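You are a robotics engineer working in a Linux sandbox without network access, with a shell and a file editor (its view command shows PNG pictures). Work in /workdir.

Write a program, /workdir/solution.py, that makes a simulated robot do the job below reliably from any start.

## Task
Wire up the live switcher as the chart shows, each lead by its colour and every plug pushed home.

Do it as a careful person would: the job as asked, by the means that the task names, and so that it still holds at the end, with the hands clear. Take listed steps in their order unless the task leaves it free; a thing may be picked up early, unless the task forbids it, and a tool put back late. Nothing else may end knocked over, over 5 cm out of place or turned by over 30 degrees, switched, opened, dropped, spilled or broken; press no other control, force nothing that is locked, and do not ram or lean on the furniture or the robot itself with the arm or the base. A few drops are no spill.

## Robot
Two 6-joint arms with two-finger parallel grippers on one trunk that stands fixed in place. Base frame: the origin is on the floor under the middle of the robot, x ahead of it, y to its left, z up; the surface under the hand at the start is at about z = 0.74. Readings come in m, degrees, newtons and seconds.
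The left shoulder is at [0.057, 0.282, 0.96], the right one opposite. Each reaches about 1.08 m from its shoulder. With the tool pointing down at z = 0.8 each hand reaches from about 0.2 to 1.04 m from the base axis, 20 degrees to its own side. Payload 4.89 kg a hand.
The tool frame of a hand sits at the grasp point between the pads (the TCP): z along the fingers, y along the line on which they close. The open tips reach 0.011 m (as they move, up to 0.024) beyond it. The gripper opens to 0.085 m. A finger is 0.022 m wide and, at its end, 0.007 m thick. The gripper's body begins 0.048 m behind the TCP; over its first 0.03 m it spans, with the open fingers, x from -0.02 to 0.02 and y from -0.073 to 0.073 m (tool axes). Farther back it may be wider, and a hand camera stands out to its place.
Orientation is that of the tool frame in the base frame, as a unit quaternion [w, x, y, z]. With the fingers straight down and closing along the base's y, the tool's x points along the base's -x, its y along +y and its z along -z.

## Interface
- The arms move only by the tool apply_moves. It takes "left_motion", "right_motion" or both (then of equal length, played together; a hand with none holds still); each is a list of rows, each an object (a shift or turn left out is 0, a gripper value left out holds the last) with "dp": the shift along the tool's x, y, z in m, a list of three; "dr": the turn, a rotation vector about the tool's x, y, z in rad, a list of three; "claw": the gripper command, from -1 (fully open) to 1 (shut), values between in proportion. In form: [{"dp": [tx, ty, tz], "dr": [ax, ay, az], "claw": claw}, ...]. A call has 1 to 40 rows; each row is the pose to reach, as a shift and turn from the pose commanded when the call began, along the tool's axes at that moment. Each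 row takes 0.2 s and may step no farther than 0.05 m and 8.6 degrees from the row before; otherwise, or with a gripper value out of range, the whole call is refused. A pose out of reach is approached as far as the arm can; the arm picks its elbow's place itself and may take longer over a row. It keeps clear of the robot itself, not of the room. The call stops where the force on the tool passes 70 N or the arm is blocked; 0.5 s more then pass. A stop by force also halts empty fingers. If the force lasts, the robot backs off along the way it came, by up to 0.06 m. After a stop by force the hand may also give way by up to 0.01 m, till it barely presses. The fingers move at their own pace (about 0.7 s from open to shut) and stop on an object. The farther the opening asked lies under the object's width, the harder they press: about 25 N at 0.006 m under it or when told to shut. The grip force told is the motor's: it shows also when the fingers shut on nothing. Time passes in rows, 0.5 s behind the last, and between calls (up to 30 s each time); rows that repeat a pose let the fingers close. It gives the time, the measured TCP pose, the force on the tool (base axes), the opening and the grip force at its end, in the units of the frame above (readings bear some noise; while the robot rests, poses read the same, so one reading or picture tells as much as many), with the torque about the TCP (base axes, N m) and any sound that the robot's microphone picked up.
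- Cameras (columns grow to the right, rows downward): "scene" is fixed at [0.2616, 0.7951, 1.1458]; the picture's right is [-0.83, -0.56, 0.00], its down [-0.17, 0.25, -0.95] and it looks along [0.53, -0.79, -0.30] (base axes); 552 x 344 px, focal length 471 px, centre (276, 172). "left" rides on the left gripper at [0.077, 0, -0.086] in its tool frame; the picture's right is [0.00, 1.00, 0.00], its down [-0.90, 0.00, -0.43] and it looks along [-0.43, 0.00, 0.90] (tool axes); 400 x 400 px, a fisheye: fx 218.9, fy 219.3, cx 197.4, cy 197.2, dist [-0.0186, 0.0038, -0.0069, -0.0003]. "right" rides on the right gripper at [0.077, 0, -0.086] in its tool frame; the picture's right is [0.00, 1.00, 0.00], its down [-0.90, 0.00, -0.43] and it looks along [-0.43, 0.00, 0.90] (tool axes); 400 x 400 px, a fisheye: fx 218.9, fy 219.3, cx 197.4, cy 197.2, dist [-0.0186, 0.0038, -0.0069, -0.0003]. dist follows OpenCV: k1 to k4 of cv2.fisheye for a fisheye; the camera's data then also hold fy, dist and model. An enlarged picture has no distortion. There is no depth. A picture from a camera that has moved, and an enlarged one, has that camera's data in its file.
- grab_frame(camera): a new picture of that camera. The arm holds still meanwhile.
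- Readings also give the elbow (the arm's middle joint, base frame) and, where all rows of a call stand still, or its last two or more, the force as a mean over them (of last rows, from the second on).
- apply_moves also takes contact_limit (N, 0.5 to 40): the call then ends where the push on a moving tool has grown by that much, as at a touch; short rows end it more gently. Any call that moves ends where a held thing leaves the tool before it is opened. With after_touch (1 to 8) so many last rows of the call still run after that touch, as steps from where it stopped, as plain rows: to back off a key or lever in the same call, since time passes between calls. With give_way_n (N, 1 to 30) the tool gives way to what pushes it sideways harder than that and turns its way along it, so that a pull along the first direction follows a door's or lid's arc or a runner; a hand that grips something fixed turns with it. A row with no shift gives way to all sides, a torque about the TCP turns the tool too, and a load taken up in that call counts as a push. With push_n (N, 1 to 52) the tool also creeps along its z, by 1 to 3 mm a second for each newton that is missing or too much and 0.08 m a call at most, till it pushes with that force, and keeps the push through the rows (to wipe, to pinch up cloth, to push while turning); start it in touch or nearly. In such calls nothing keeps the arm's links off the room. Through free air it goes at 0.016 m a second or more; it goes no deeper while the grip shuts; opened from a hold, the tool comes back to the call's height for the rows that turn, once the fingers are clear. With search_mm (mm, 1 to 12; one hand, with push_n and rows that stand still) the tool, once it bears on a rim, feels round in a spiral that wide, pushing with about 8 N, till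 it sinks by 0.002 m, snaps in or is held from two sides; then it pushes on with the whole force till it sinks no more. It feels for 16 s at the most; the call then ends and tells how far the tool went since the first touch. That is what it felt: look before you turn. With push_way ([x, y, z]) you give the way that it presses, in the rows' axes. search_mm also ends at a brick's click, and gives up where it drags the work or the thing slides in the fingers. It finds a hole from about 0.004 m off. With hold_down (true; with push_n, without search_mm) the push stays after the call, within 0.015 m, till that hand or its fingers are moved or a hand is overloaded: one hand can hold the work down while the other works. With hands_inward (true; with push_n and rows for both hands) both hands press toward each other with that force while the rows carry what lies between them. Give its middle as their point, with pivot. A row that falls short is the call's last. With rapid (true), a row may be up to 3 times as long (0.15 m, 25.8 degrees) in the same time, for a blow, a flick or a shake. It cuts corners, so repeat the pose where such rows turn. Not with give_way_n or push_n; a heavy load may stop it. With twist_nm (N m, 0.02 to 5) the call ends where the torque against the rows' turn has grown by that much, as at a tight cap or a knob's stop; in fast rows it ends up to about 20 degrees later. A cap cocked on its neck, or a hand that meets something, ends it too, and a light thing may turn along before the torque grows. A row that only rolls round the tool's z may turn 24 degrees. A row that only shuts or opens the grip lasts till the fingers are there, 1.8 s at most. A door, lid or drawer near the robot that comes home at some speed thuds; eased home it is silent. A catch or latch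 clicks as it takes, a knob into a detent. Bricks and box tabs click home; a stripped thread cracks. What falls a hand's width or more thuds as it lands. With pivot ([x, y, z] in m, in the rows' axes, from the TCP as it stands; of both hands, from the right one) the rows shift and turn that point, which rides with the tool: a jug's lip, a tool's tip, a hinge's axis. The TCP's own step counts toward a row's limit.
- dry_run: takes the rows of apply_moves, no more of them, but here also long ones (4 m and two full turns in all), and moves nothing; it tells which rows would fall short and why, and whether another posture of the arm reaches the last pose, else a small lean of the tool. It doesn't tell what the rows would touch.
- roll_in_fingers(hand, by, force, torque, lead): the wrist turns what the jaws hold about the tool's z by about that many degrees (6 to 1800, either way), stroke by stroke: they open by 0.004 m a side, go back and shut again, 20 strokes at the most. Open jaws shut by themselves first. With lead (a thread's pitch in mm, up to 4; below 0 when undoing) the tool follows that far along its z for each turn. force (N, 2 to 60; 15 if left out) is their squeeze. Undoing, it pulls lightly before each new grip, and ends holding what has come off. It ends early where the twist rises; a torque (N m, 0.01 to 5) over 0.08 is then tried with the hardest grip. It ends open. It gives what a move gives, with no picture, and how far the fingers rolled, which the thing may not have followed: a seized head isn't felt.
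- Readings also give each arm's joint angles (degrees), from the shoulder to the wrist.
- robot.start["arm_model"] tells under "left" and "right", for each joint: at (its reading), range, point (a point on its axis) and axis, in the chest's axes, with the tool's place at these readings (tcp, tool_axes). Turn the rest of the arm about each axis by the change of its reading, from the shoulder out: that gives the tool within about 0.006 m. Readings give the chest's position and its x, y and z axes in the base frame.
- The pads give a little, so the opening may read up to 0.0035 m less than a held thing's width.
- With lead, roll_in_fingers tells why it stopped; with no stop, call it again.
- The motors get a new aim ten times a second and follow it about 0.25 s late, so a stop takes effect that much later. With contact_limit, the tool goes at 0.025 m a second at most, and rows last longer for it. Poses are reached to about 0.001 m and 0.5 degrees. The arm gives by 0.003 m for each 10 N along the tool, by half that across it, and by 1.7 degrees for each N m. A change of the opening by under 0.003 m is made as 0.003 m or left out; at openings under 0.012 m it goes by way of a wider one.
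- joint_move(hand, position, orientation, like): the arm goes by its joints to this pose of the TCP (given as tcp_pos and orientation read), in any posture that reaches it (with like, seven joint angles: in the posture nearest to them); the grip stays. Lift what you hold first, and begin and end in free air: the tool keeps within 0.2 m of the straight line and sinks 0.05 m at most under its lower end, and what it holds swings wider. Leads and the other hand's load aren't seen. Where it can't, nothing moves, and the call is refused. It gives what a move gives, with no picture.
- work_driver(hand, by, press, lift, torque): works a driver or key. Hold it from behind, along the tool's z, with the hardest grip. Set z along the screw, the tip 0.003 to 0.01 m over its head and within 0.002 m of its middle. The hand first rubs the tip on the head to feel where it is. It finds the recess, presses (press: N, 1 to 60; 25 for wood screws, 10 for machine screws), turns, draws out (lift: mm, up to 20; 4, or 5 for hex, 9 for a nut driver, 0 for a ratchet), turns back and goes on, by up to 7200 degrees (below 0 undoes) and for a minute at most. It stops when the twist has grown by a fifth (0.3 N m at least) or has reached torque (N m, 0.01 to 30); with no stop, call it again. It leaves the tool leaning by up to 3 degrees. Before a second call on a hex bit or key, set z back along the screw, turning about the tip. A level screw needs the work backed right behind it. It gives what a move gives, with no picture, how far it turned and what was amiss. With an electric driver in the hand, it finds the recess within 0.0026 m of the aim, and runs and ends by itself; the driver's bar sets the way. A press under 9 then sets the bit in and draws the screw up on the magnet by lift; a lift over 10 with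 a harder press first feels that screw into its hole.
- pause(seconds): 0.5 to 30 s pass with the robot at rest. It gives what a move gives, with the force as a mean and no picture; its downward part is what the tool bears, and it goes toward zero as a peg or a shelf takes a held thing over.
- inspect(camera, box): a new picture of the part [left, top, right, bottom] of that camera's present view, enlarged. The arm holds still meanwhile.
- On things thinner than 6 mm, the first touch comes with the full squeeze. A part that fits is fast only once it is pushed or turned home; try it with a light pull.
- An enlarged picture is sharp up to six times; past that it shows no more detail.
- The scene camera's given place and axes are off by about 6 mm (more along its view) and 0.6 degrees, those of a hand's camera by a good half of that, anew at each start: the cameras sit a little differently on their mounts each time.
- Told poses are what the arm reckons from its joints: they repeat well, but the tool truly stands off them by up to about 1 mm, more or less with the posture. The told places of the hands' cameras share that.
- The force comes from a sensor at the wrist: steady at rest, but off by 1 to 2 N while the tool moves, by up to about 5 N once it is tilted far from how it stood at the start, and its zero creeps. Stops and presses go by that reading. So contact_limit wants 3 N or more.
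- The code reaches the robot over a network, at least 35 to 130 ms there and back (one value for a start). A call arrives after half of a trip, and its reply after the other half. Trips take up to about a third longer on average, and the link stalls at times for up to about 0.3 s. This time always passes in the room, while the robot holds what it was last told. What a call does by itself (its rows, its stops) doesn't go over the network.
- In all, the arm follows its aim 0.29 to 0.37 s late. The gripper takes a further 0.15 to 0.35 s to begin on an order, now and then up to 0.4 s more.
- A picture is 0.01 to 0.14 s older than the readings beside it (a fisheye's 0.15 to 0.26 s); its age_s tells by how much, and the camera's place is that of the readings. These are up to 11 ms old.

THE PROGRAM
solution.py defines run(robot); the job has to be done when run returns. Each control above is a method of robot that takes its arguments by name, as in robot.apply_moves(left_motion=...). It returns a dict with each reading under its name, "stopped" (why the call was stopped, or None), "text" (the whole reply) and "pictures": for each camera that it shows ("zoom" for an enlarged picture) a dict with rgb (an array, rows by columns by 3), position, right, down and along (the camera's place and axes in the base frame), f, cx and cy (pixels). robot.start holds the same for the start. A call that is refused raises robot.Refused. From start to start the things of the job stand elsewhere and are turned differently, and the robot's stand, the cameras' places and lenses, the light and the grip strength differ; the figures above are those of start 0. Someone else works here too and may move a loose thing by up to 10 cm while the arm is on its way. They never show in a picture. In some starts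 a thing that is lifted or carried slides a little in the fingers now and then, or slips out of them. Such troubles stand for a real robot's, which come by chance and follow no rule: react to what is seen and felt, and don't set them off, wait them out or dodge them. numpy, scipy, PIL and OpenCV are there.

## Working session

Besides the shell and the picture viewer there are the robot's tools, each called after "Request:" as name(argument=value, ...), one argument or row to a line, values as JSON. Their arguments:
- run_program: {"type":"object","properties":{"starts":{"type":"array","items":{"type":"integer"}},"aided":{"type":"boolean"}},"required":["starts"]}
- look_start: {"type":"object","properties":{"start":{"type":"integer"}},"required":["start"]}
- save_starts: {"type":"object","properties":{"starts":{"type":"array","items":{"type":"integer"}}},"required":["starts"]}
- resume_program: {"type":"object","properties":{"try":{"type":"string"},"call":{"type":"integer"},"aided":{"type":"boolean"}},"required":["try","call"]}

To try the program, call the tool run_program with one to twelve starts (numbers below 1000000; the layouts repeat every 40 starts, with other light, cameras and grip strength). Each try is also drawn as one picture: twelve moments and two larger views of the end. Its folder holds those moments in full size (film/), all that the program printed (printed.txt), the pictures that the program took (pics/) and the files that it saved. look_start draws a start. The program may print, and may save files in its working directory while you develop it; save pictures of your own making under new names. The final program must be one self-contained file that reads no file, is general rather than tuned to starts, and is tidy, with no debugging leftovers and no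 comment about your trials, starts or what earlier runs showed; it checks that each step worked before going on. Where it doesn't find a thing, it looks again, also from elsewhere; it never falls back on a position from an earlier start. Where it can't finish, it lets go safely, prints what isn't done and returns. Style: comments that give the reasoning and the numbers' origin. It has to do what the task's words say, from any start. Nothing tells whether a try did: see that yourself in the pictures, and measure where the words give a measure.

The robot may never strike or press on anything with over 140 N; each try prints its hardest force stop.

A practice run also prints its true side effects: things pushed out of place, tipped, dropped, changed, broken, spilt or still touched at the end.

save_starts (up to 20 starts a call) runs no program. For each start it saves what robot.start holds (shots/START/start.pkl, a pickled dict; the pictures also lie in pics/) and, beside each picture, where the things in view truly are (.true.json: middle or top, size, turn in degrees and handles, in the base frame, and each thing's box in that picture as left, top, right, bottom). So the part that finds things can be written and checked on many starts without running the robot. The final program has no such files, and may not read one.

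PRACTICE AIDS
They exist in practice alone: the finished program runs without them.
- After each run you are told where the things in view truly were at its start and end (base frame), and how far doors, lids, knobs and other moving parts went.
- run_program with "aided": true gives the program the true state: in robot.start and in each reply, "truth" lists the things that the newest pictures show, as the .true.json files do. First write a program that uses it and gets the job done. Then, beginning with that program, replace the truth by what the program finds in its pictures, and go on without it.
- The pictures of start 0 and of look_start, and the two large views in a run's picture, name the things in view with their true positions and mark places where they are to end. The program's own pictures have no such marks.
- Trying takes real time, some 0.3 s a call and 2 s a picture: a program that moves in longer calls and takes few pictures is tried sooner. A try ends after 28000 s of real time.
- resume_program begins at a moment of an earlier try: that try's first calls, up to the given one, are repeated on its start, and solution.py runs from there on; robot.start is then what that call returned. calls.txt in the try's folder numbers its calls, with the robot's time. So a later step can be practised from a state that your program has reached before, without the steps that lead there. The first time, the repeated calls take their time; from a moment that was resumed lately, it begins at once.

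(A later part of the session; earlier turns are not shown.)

Request:
run_program(
  starts=[30030,30031,30032,30033,30034,30035,30036,30037,30038,30039],
)

```text
start 30030: the program ran to its end; ended at 598 s after 340 calls; force stops 0; side effects: none; picture: runs/059_start30030/film.png
truly, at the start (base frame, m): yellow lead middle [0.641, 0.168, 0.743]; yellow plug middle [0.687, 0.381, 0.746], turned -75.0 degrees; yellow plug middle [0.786, 0.004, 0.746], turned -75.0 degrees; green lead middle [0.688, 0.18, 0.743]; green plug middle [0.788, 0.263, 0.747], turned -105.0 degrees; green plug middle [0.736, 0.059, 0.747], turned -105.0 degrees; blue lead middle [0.581, -0.219, 0.737]; blue plug middle [0.64, -0.009, 0.746], turned -79.0 degrees; blue plug middle [0.713, -0.392, 0.746], turned -79.0 degrees; orange lead middle [0.705, -0.294, 0.747]; orange plug middle [0.755, -0.183, 0.745], turned -81.0 degrees; orange plug middle [0.786, -0.391, 0.745], turned -81.0 degrees; recorder middle [0.919, -0.225, 0.775], turned -90.0 degrees; monitor middle [0.906, -0.375, 0.842], turned -91.0 degrees
truly, at the end (base frame, m): yellow lead middle [0.723, 0.137, 0.757]; yellow plug middle [0.835, 0.314, 0.78], turned -90.0 degrees; yellow plug middle [0.834, -0.041, 0.78], turned -90.0 degrees; green lead middle [0.747, 0.135, 0.77]; green plug middle [0.843, 0.184, 0.78], turned -93.0 degrees; green plug middle [0.845, 0.085, 0.78], turned -90.0 degrees; blue lead middle [0.701, -0.223, 0.758]; blue plug middle [0.834, -0.083, 0.78], turned -90.0 degrees; blue plug middle [0.821, -0.373, 0.78], turned -91.0 degrees; orange lead middle [0.749, -0.169, 0.775]; orange plug middle [0.834, -0.125, 0.78], turned -92.0 degrees; orange plug middle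 [0.834, -0.226, 0.78], turned -89.0 degrees; monitor middle [0.907, -0.375, 0.842], turned -91.0 degrees; desk microphone middle [0.918, 0.18, 0.872], turned -93.0 degrees; remote camera middle [0.921, 0.315, 0.817], turned -90.0 degrees; recorder middle [0.92, -0.225, 0.775], turned -90.0 degrees
chart: CAMERA OUT - yellow - SWITCHER CAM 2
chart: RECORDER USB - orange - SWITCHER USB
chart: MICROPHONE OUT - green - SWITCHER MIC
chart: MONITOR IN - blue - SWITCHER OUT
done: every plug is home

start 30031: the program ran to its end; ended at 582 s after 321 calls; force stops 0; side effects: none; picture: runs/059_start30031/film.png
truly, at the start (base frame, m): yellow lead middle [0.733, 0.206, 0.743]; yellow plug middle [0.83, 0.402, 0.746], turned -90.0 degrees; yellow plug middle [0.833, 0.012, 0.746], turned -90.0 degrees; green lead middle [0.747, 0.154, 0.743]; green plug middle [0.815, 0.265, 0.747], turned -86.0 degrees; green plug middle [0.831, 0.055, 0.747], turned -86.0 degrees; blue lead middle [0.66, -0.252, 0.742]; blue plug middle [0.813, -0.097, 0.746], turned -108.0 degrees; blue plug middle [0.692, -0.468, 0.746], turned -108.0 degrees; orange lead middle [0.694, -0.305, 0.743]; orange plug middle [0.751, -0.195, 0.745], turned -85.0 degrees; orange plug middle [0.769, -0.404, 0.745], turned -85.0 degrees
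truly, at the end (base frame, m): yellow lead middle [0.773, 0.087, 0.757]; yellow plug middle [0.883, 0.266, 0.78], turned -90.0 degrees; yellow plug middle [0.884, -0.091, 0.78], turned -90.0 degrees; green lead middle [0.797, 0.079, 0.77]; green plug middle [0.894, 0.125, 0.78], turned -92.0 degrees; green plug middle [0.895, 0.034, 0.78], turned -90.0 degrees; blue lead middle [0.757, -0.275, 0.758]; blue plug middle [0.884, -0.133, 0.78], turned -90.0 degrees; blue plug middle [0.884, -0.421, 0.78], turned -90.0 degrees; orange lead middle [0.799, -0.223, 0.768]; orange plug middle [0.884, -0.175, 0.78], turned -91.0 degrees; orange plug middle [0.884, -0.275, 0.78], turned -89.0 degrees; desk microphone middle [0.97, 0.123, 0.872], turned -91.0 degrees; remote camera middle [0.969, 0.265, 0.817], turned -90.0 degrees; recorder middle [0.97, -0.275, 0.775], turned -90.0 degrees; monitor middle [0.97, -0.42, 0.842], turned -90.0 degrees
chart: CAMERA OUT - yellow - SWITCHER CAM 2
chart: RECORDER USB - orange - SWITCHER USB
chart: MICROPHONE OUT - green - SWITCHER MIC
chart: MONITOR IN - blue - SWITCHER OUT
done: every plug is home

start 30032: the program ran to its end; ended at 671 s after 350 calls; force stops 0; side effects: none; picture: runs/059_start30032/film.png
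truly, at the start (base frame, m): yellow lead middle [0.62, 0.063, 0.707]; yellow plug middle [0.682, 0.269, 0.751], turned -68.0 degrees; yellow plug middle [0.731, -0.119, 0.75], turned -94.0 degrees; green lead middle [0.727, 0.219, 0.743]; green plug middle [0.828, 0.3, 0.747], turned -105.0 degrees; green plug middle [0.774, 0.098, 0.747], turned -105.0 degrees; blue lead middle [0.677, -0.194, 0.743]; blue plug middle [0.797, -0.015, 0.746], turned -99.0 degrees; blue plug middle [0.747, -0.402, 0.746], turned -98.0 degrees; orange lead middle [0.767, -0.245, 0.743]; orange plug middle [0.833, -0.14, 0.745], turned -90.0 degrees; orange plug middle [0.833, -0.35, 0.745], turned -90.0 degrees; remote camera middle [0.97, 0.315, 0.817], turned -90.0 degrees; monitor middle [0.96, -0.379, 0.842], turned -96.0 degrees; recorder middle [0.963, -0.223, 0.775], turned -91.0 degrees; desk microphone middle [0.97, 0.18, 0.872], turned -90.0 degrees
truly, at the end (base frame, m): yellow lead middle [0.774, 0.137, 0.757]; yellow plug middle [0.885, 0.315, 0.78], turned -90.0 degrees; yellow plug middle [0.884, -0.041, 0.78], turned -90.0 degrees; green lead middle [0.797, 0.131, 0.77]; green plug middle [0.895, 0.179, 0.78], turned -90.0 degrees; green plug middle [0.895, 0.084, 0.78], turned -90.0 degrees; blue lead middle [0.752, -0.218, 0.757]; blue plug middle [0.884, -0.083, 0.78], turned -90.0 degrees; blue plug middle [0.877, -0.369, 0.78], turned -96.0 degrees; orange lead middle [0.797, -0.17, 0.767]; orange plug middle [0.884, -0.125, 0.78], turned -91.0 degrees; orange plug middle [0.882, -0.222, 0.78], turned -90.0 degrees; desk microphone middle [0.97, 0.179, 0.872], turned -90.0 degrees; remote camera middle [0.971, 0.315, 0.817], turned -90.0 degrees; recorder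 middle [0.968, -0.223, 0.775], turned -91.0 degrees; monitor middle [0.962, -0.379, 0.842], turned -96.0 degrees
chart: CAMERA OUT - yellow - SWITCHER CAM 2
chart: RECORDER USB - orange - SWITCHER USB
chart: MICROPHONE OUT - green - SWITCHER MIC
chart: MONITOR IN - blue - SWITCHER OUT
done: every plug is home

start 30033: the program ran to its end; ended at 1211 s after 660 calls; force stops 0; side effects: none; picture: runs/059_start30033/film.png
truly, at the start (base frame, m): yellow lead middle [0.654, 0.201, 0.744]; yellow plug middle [0.759, 0.393, 0.746], turned -89.0 degrees; yellow plug middle [0.755, 0.004, 0.746], turned -93.0 degrees; green lead middle [0.653, 0.2, 0.744]; green plug middle [0.761, 0.283, 0.747], turned -102.0 degrees; green plug middle [0.695, 0.085, 0.747], turned -102.0 degrees; blue lead middle [0.607, -0.228, 0.743]; blue plug middle [0.681, -0.023, 0.746], turned -83.0 degrees; blue plug middle [0.727, -0.411, 0.746], turned -83.0 degrees; orange lead middle [0.648, -0.259, 0.743]; orange plug middle [0.706, -0.15, 0.745], turned -86.0 degrees; orange plug middle [0.721, -0.359, 0.745], turned -86.0 degrees; recorder middle [0.912, -0.217, 0.775], turned -90.0 degrees; monitor middle [0.919, -0.37, 0.842], turned -90.0 degrees; desk microphone middle [0.895, 0.179, 0.872], turned -83.0 degrees; remote camera middle [0.918, 0.322, 0.817], turned -89.0 degrees
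truly, at the end (base frame, m): yellow lead middle [0.726, 0.138, 0.756]; yellow plug middle [0.832, 0.32, 0.78], turned -89.0 degrees; yellow plug middle [0.834, -0.041, 0.779], turned -90.0 degrees; green lead middle [0.782, 0.086, 0.765]; green plug middle [0.845, 0.085, 0.78], turned -90.0 degrees; green plug middle [0.828, 0.171, 0.78], turned -82.0 degrees; blue lead middle [0.707, -0.224, 0.758]; blue plug middle [0.834, -0.083, 0.78], turned -90.0 degrees; blue plug middle [0.834, -0.37, 0.78], turned -90.0 degrees; orange lead middle [0.748, -0.167, 0.767]; orange plug middle [0.834, -0.125, 0.78], turned -91.0 degrees; orange plug middle [0.834, -0.217, 0.78], turned -90.0 degrees; desk microphone middle [0.903, 0.181, 0.872], turned -83.0 degrees; remote camera middle [0.918, 0.322, 0.817], turned -89.0 degrees; monitor middle [0.92, -0.37, 0.842], turned -90.0 degrees; recorder middle [0.92, -0.217, 0.775], turned -90.0 degrees
chart: CAMERA OUT - yellow - SWITCHER CAM 2
chart: RECORDER USB - orange - SWITCHER USB
chart: MICROPHONE OUT - green - SWITCHER MIC
chart: MONITOR IN - blue - SWITCHER OUT
once more, as the green plug doesn't sit squarely between the fingers
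once more, as the jaws shut to 0.0132 m instead of 0.0050 m
done: every plug is home

start 30034: the program ran to its end; ended at 570 s after 333 calls; force stops 0; side effects: none; picture: runs/059_start30034/film.png
truly, at the start (base frame, m): yellow lead middle [0.684, 0.246, 0.743]; yellow plug middle [0.793, 0.435, 0.746], turned -93.0 degrees; yellow plug middle [0.771, 0.046, 0.746], turned -93.0 degrees; green lead middle [0.69, 0.182, 0.743]; green plug middle [0.753, 0.296, 0.747], turned -83.0 degrees; green plug middle [0.779, 0.088, 0.747], turned -83.0 degrees; blue lead middle [0.624, -0.237, 0.743]; blue plug middle [0.661, -0.022, 0.746], turned -73.0 degrees; blue plug middle [0.774, -0.395, 0.746], turned -73.0 degrees; orange lead middle [0.662, -0.203, 0.743]; orange plug middle [0.729, -0.098, 0.745], turned -90.0 degrees; orange plug middle [0.728, -0.308, 0.745], turned -90.0 degrees; remote camera middle [0.92, 0.315, 0.817], turned -90.0 degrees; desk microphone middle [0.91, 0.172, 0.872], turned -92.0 degrees; switcher middle [0.919, -0.02, 0.78], turned -90.0 degrees
truly, at the end (base frame, m): yellow lead middle [0.723, 0.136, 0.757]; yellow plug middle [0.834, 0.314, 0.78], turned -90.0 degrees; yellow plug middle [0.834, -0.042, 0.78], turned -90.0 degrees; green lead middle [0.747, 0.13, 0.769]; green plug middle [0.843, 0.175, 0.78], turned -93.0 degrees; green plug middle [0.845, 0.084, 0.78], turned -90.0 degrees; blue lead middle [0.707, -0.224, 0.757]; blue plug middle [0.834, -0.083, 0.779], turned -91.0 degrees; blue plug middle [0.834, -0.37, 0.78], turned -90.0 degrees; orange lead middle [0.746, -0.168, 0.767]; orange plug middle [0.834, -0.125, 0.78], turned -91.0 degrees; orange plug middle [0.828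, -0.219, 0.78], turned -89.0 degrees; desk microphone middle [0.919, 0.171, 0.872], turned -93.0 degrees; remote camera middle [0.92, 0.315, 0.817], turned -90.0 degrees; recorder middle [0.914, -0.217, 0.775], turned -89.0 degrees; monitor middle [0.92, -0.37, 0.842], turned -90.0 degrees
chart: CAMERA OUT - yellow - SWITCHER CAM 2
chart: RECORDER USB - orange - SWITCHER USB
chart: MICROPHONE OUT - green - SWITCHER MIC
chart: MONITOR IN - blue - SWITCHER OUT
done: every plug is home

start 30035: the program ran to its end; ended at 565 s after 333 calls; force stops 0; side effects: none; picture: runs/059_start30035/film.png
truly, at the start (base frame, m): yellow lead middle [0.734, 0.191, 0.743]; yellow plug middle [0.825, 0.39, 0.746], turned -88.0 degrees; yellow plug middle [0.84, 0.0, 0.746], turned -88.0 degrees; green lead middle [0.751, 0.186, 0.743]; green plug middle [0.838, 0.282, 0.747], turned -96.0 degrees; green plug middle [0.816, 0.074, 0.747], turned -96.0 degrees; blue lead middle [0.712, -0.293, 0.743]; blue plug middle [0.783, -0.087, 0.746], turned -82.0 degrees; blue plug middle [0.835, -0.473, 0.746], turned -82.0 degrees; orange lead middle [0.737, -0.314, 0.743]; orange plug middle [0.749, -0.19, 0.745], turned -63.0 degrees; orange plug middle [0.843, -0.378, 0.745], turned -63.0 degrees
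truly, at the end (base frame, m): yellow lead middle [0.773, 0.086, 0.757]; yellow plug middle [0.884, 0.264, 0.78], turned -90.0 degrees; yellow plug middle [0.884, -0.091, 0.78], turned -90.0 degrees; green lead middle [0.798, 0.081, 0.769]; green plug middle [0.895, 0.13, 0.78], turned -90.0 degrees; green plug middle [0.895, 0.034, 0.78], turned -90.0 degrees; blue lead middle [0.757, -0.275, 0.758]; blue plug middle [0.884, -0.133, 0.78], turned -90.0 degrees; blue plug middle [0.884, -0.42, 0.78], turned -90.0 degrees; orange lead middle [0.799, -0.223, 0.767]; orange plug middle [0.884, -0.175, 0.78], turned -91.0 degrees; orange plug middle [0.884, -0.276, 0.78], turned -89.0 degrees; desk microphone middle [0.971, 0.13, 0.872], turned -90.0 degrees; remote camera middle [0.97, 0.264, 0.817], turned -90.0 degrees; recorder middle [0.97, -0.275, 0.775], turned -90.0 degrees; monitor middle [0.97, -0.42, 0.842], turned -90.0 degrees
chart: CAMERA OUT - yellow - SWITCHER CAM 2
chart: RECORDER USB - orange - SWITCHER USB
chart: MICROPHONE OUT - green - SWITCHER MIC
chart: MONITOR IN - blue - SWITCHER OUT
done: every plug is home

start 30036: the program ran to its end; ended at 675 s after 369 calls; force stops 0; side effects: none; picture: runs/059_start30036/film.png
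truly, at the start (base frame, m): yellow lead middle [0.661, 0.021, 0.742]; yellow plug middle [0.706, 0.229, 0.746], turned -73.0 degrees; yellow plug middle [0.822, -0.105, 0.746], turned -62.0 degrees; green lead middle [0.713, 0.092, 0.743]; green plug middle [0.781, 0.203, 0.747], turned -85.0 degrees; green plug middle [0.798, -0.006, 0.747], turned -85.0 degrees; blue lead middle [0.656, -0.268, 0.743]; blue plug middle [0.757, -0.075, 0.746], turned -91.0 degrees; blue plug middle [0.752, -0.465, 0.746], turned -91.0 degrees; orange lead middle [0.75, -0.338, 0.743]; orange plug middle [0.784, -0.219, 0.745], turned -74.0 degrees; orange plug middle [0.843, -0.42, 0.745], turned -74.0 degrees; remote camera middle [0.968, 0.267, 0.817], turned -89.0 degrees; desk microphone middle [0.96, 0.124, 0.872], turned -85.0 degrees
truly, at the end (base frame, m): yellow lead middle [0.771, 0.087, 0.757]; yellow plug middle [0.882, 0.265, 0.78], turned -89.0 degrees; yellow plug middle [0.884, -0.091, 0.78], turned -89.0 degrees; green lead middle [0.797, 0.072, 0.764]; green plug middle [0.892, 0.12, 0.78], turned -86.0 degrees; green plug middle [0.895, 0.035, 0.78], turned -90.0 degrees; blue lead middle [0.754, -0.272, 0.758]; blue plug middle [0.884, -0.133, 0.78], turned -90.0 degrees; blue plug middle [0.879, -0.421, 0.78], turned -93.0 degrees; orange lead middle [0.799, -0.223, 0.767]; orange plug middle [0.884, -0.175, 0.78], turned -91.0 degrees; orange plug middle [0.884, -0.275, 0.78], turned -90.0 degrees; desk microphone middle [0.968, 0.125, 0.872], turned -86.0 degrees; remote camera middle [0.968, 0.267, 0.817], turned -89.0 degrees; monitor middle [0.965, -0.427, 0.842], turned -94.0 degrees; recorder middle [0.97, -0.275, 0.775], turned -90.0 degrees
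chart: CAMERA OUT - yellow - SWITCHER CAM 2
chart: RECORDER USB - orange - SWITCHER USB
chart: MICROPHONE OUT - green - SWITCHER MIC
chart: MONITOR IN - blue - SWITCHER OUT
done: every plug is home

start 30037: the program ran to its end; ended at 553 s after 319 calls; force stops 0; side effects: none; picture: runs/059_start30037/film.png
truly, at the start (base frame, m): yellow lead middle [0.644, 0.222, 0.743]; yellow plug middle [0.796, 0.379, 0.746], turned -108.0 degrees; yellow plug middle [0.679, 0.007, 0.746], turned -107.0 degrees; green lead middle [0.681, 0.205, 0.743]; green plug middle [0.742, 0.32, 0.747], turned -82.0 degrees; green plug middle [0.772, 0.112, 0.747], turned -82.0 degrees; blue lead middle [0.651, -0.277, 0.743]; blue plug middle [0.731, -0.075, 0.746], turned -85.0 degrees; blue plug middle [0.765, -0.463, 0.746], turned -85.0 degrees; orange lead middle [0.719, -0.247, 0.743]; orange plug middle [0.77, -0.134, 0.745], turned -82.0 degrees; orange plug middle [0.8, -0.341, 0.745], turned -82.0 degrees; remote camera middle [0.92, 0.315, 0.817], turned -90.0 degrees; desk microphone middle [0.92, 0.18, 0.872], turned -90.0 degrees; recorder middle [0.919, -0.225, 0.775], turned -90.0 degrees; monitor middle [0.919, -0.37, 0.842], turned -90.0 degrees
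truly, at the end (base frame, m): yellow lead middle [0.724, 0.137, 0.757]; yellow plug middle [0.835, 0.315, 0.78], turned -90.0 degrees; yellow plug middle [0.834, -0.041, 0.78], turned -90.0 degrees; green lead middle [0.748, 0.131, 0.77]; green plug middle [0.845, 0.18, 0.78], turned -90.0 degrees; green plug middle [0.845, 0.085, 0.78], turned -90.0 degrees; blue lead middle [0.707, -0.224, 0.758]; blue plug middle [0.834, -0.083, 0.78], turned -90.0 degrees; blue plug middle [0.834, -0.37, 0.78], turned -90.0 degrees; orange lead middle [0.748, -0.173, 0.769]; orange plug middle [0.834, -0.125, 0.78], turned -91.0 degrees; orange plug middle [0.834, -0.225, 0.78], turned -89.0 degrees; desk microphone middle [0.921, 0.18, 0.872], turned -90.0 degrees; remote camera middle [0.921, 0.315, 0.817], turned -90.0 degrees; recorder middle [0.92, -0.225, 0.775], turned -90.0 degrees; monitor middle [0.92, -0.37, 0.842], turned -90.0 degrees
chart: CAMERA OUT - yellow - SWITCHER CAM 2
chart: RECORDER USB - orange - SWITCHER USB
chart: MICROPHONE OUT - green - SWITCHER MIC
chart: MONITOR IN - blue - SWITCHER OUT
done: every plug is home

start 30038: the program ran to its end; ended at 571 s after 313 calls; force stops 0; side effects: none; picture: runs/059_start30038/film.png
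truly, at the start (base frame, m): yellow lead middle [0.668, 0.127, 0.743]; yellow plug middle [0.741, 0.323, 0.746], turned -91.0 degrees; yellow plug middle [0.767, -0.063, 0.746], turned -86.0 degrees; green lead middle [0.677, 0.11, 0.747]; green plug middle [0.736, 0.206, 0.747], turned -94.0 degrees; green plug middle [0.776, 0.043, 0.747], turned -66.0 degrees; blue lead middle [0.637, -0.298, 0.743]; blue plug middle [0.774, -0.128, 0.746], turned -102.0 degrees; blue plug middle [0.692, -0.509, 0.746], turned -102.0 degrees; orange lead middle [0.697, -0.278, 0.743]; orange plug middle [0.793, -0.199, 0.745], turned -109.0 degrees; orange plug middle [0.726, -0.398, 0.745], turned -109.0 degrees; remote camera middle [0.92, 0.265, 0.817], turned -90.0 degrees; desk microphone middle [0.914, 0.133, 0.872], turned -93.0 degrees; monitor middle [0.916, -0.423, 0.842], turned -89.0 degrees; recorder middle [0.92, -0.275, 0.775], turned -90.0 degrees
truly, at the end (base frame, m): yellow lead middle [0.724, 0.087, 0.757]; yellow plug middle [0.834, 0.265, 0.78], turned -90.0 degrees; yellow plug middle [0.834, -0.091, 0.78], turned -90.0 degrees; green lead middle [0.747, 0.086, 0.772]; green plug middle [0.843, 0.136, 0.78], turned -93.0 degrees; green plug middle [0.845, 0.035, 0.78], turned -89.0 degrees; blue lead middle [0.706, -0.276, 0.757]; blue plug middle [0.834, -0.133, 0.78], turned -90.0 degrees; blue plug middle [0.83, -0.423, 0.78], turned -89.0 degrees; orange lead middle [0.749, -0.222, 0.767]; orange plug middle [0.834, -0.175, 0.78], turned -91.0 degrees; orange plug middle [0.834, -0.275, 0.78], turned -90.0 degrees; desk microphone middle [0.918, 0.132, 0.872], turned -93.0 degrees; remote camera middle [0.92, 0.265, 0.817], turned -90.0 degrees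; monitor middle [0.916, -0.423, 0.842], turned -89.0 degrees; recorder middle [0.92, -0.275, 0.775], turned -90.0 degrees
chart: CAMERA OUT - yellow - SWITCHER CAM 2
chart: RECORDER USB - orange - SWITCHER USB
chart: MICROPHONE OUT - green - SWITCHER MIC
chart: MONITOR IN - blue - SWITCHER OUT
done: every plug is home

start 30039: the program ran to its end; ended at 629 s after 336 calls; force stops 0; side effects: none; picture: runs/059_start30039/film.png
truly, at the start (base frame, m): yellow lead middle [0.671, 0.304, 0.743]; yellow plug middle [0.737, 0.507, 0.746], turned -85.0 degrees; yellow plug middle [0.792, 0.124, 0.746], turned -80.0 degrees; green lead middle [0.658, 0.3, 0.747]; green plug middle [0.748, 0.384, 0.747], turned -104.0 degrees; green plug middle [0.725, 0.2, 0.747], turned -87.0 degrees; blue lead middle [0.601, -0.118, 0.742]; blue plug middle [0.737, 0.052, 0.746], turned -102.0 degrees; blue plug middle [0.656, -0.329, 0.746], turned -102.0 degrees; orange lead middle [0.68, -0.182, 0.743]; orange plug middle [0.733, -0.07, 0.745], turned -83.0 degrees; orange plug middle [0.758, -0.278, 0.745], turned -83.0 degrees; remote camera middle [0.92, 0.415, 0.817], turned -90.0 degrees; desk microphone middle [0.906, 0.279, 0.872], turned -84.0 degrees
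truly, at the end (base frame, m): yellow lead middle [0.723, 0.236, 0.757]; yellow plug middle [0.834, 0.414, 0.78], turned -90.0 degrees; yellow plug middle [0.834, 0.059, 0.78], turned -90.0 degrees; green lead middle [0.745, 0.221, 0.763]; green plug middle [0.839, 0.272, 0.78], turned -84.0 degrees; green plug middle [0.845, 0.185, 0.78], turned -90.0 degrees; blue lead middle [0.707, -0.124, 0.758]; blue plug middle [0.834, 0.017, 0.78], turned -90.0 degrees; blue plug middle [0.834, -0.269, 0.78], turned -90.0 degrees; orange lead middle [0.726, -0.053, 0.767]; orange plug middle [0.834, -0.024, 0.78], turned -91.0 degrees; orange plug middle [0.782, -0.115, 0.78], turned -92.0 degrees; recorder middle [0.868, -0.118, 0.775], turned -92.0 degrees; desk microphone middle [0.914, 0.28, 0.872], turned -84.0 degrees; remote camera middle [0.92, 0.415, 0.817], turned -90.0 degrees; monitor middle [0.92, -0.27, 0.842], turned -90.0 degrees
chart: CAMERA OUT - yellow - SWITCHER CAM 2
chart: RECORDER USB - orange - SWITCHER USB
chart: MICROPHONE OUT - green - SWITCHER MIC
chart: MONITOR IN - blue - SWITCHER OUT
done: every plug is home
```

```bash
cd /workdir && cmp solution.py solution_056.py && echo same && python3 -m py_compile solution.py && wc -l solution.py && grep -nE "open\(|pickle|imwrite|truth|np\.load|np\.save" solution.py; ls runs | tail -45; echo; cat runs/059_start30033/printed.txt | tail -40; echo; cat runs/*start30026/printed.txt | tail -30
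```

```text
same
1352 solution.py
055_start599
055_start639
055_start66
055_start72
055_start94
056_start30000
056_start30001
056_start30002
056_start30003
056_start30004
056_start30005
056_start30006
056_start30007
056_start30008
056_start30009
057_start30010
057_start30011
057_start30012
057_start30013
057_start30014
057_start30015
057_start30016
057_start30017
057_start30018
057_start30019
058_start30020
058_start30021
058_start30022
058_start30023
058_start30024
058_start30025
058_start30026
058_start30027
058_start30028
058_start30029
059_start30030
059_start30031
059_start30032
059_start30033
059_start30034
059_start30035
059_start30036
059_start30037
059_start30038
059_start30039

chart: CAMERA OUT - yellow - SWITCHER CAM 2
chart: RECORDER USB - orange - SWITCHER USB
chart: MICROPHONE OUT - green - SWITCHER MIC
chart: MONITOR IN - blue - SWITCHER OUT
once more, as the green plug doesn't sit squarely between the fingers
once more, as the jaws shut to 0.0132 m instead of 0.0050 m
done: every plug is home

chart: CAMERA OUT - yellow - SWITCHER CAM 2
chart: RECORDER USB - orange - SWITCHER USB
chart: MICROPHONE OUT - green - SWITCHER MIC
chart: MONITOR IN - blue - SWITCHER OUT
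once more, as the left hand was stopped in row 13 (left hand): the held thing left the tool
done: every plug is home
```

View /workdir/runs/059_start30033/film.png

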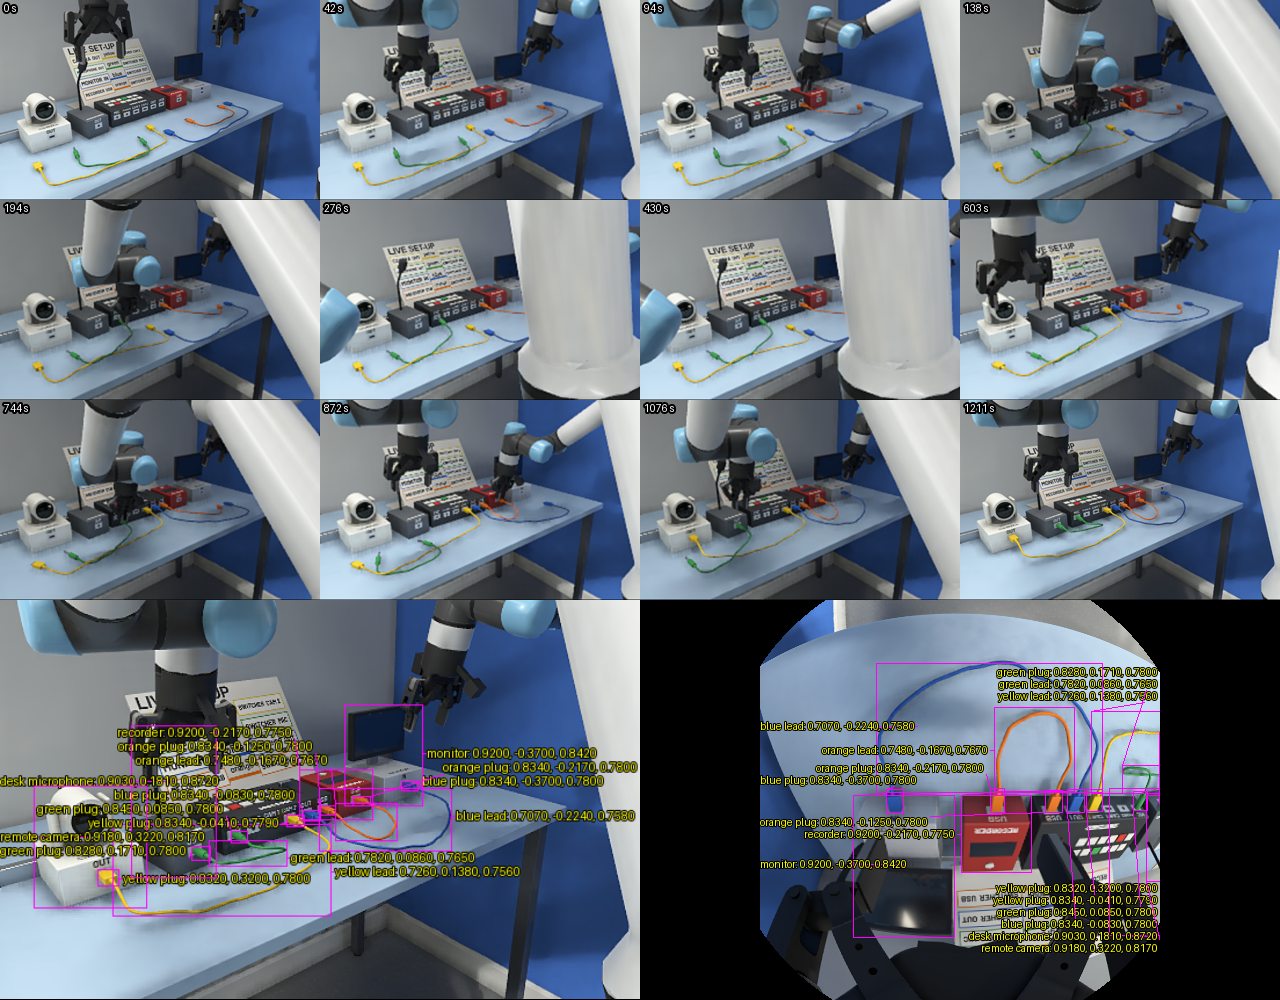

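```bash
cd /workdir/runs/059_start30033 && ls . film && wc -l calls.txt && head -5 calls.txt | cut -c1-260 && awk '{print}' calls.txt | cut -c1-200 | sed -n 1,400p | grep -nE "" | tail -n +1 | awk 'NR%1==0' | head -0; grep -n "def " /workdir/solution.py | tail -50
```

```text
.:
calls.txt
film
film.png
pics
printed.txt
solution.py

film:
00_0s.png
01_42s.png
02_94s.png
03_138s.png
04_194s.png
05_276s.png
06_430s.png
07_603s.png
08_744s.png
09_872s.png
10_1076s.png
11_1211s.png
660 calls.txt
1 2.7 s apply_moves
2 2.8 s inspect
3 5.7 s apply_moves
4 5.7 s inspect
5 9.4 s apply_moves
763:    def middle(self):
767:    def home(self, hand):
771:    def route(self, start, target, height):
778:    def travel(self, hand, target, opening=FULL_OPENING):
786:    def obstacles(self):
797:    def room_for(self, tool, opening, also=()):
807:    def calibrate(self, hand):
823:    def sockets_in_view(self, hand, found):
843:    def name_sockets(self, found):
853:    def find_sockets(self):
870:    def read_chart(self):
899:    def ends(self, colour):
904:    def open_ends(self, colour):
908:    def unfinished(self):
911:    def on_free_desk(self, place):
916:    def survey(self):
920:        def missing(colour):
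944:    def span(self, colour):
947:    def pair_up(self, lying):
956:    def choose(self, pairs):
958:        def out_of_reach():
961:        def cost(pair):
980:    def plan_hand(self, place, yaw, opening):
988:    def plan_grasp(self, plug, kind):
991:    def last_resort(self, socket):
995:    def pinch(self, hand, tool, width, more=0.002):
1011:    def pick(self, hand, colour, kind, plug):
1026:    def lift_free(self, hand, colour, socket, grasped):
1040:    def cord_hold(self, view, colour, near):
1042:        def cost(spot, crowding):
1058:    def free_place(self, view, colour, socket):
1063:        def cost(offset):
1073:    def set_aside(self, hand, colour, socket, grasped):
1081:    def pull_clear(self, hand, colour, socket, plug, back=0.0):
1109:    def let_go(self, hand):
1119:    def lay_down(self, hand):
1132:    def sight(self, hand, colour, socket, grasped):
1152:    def line_up(self, hand, colour, socket, grasped):
1170:    def touch(self, hand, mouth, way):
1177:    def sticks(self, hand, way):
1182:    def push_home(self, hand, socket, held):
1206:    def insert(self, hand, colour, socket, grasped):
1225:    def plug_next(self):
1249:    def popped(self):
1253:    def check(self, colour, socket):
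1274:    def reseat(self, hand, colour, socket, plug):
1299:    def wire_up(self):
1324:    def work(self):
1336:    def left_undone(self):
1342:def run(robot):
```

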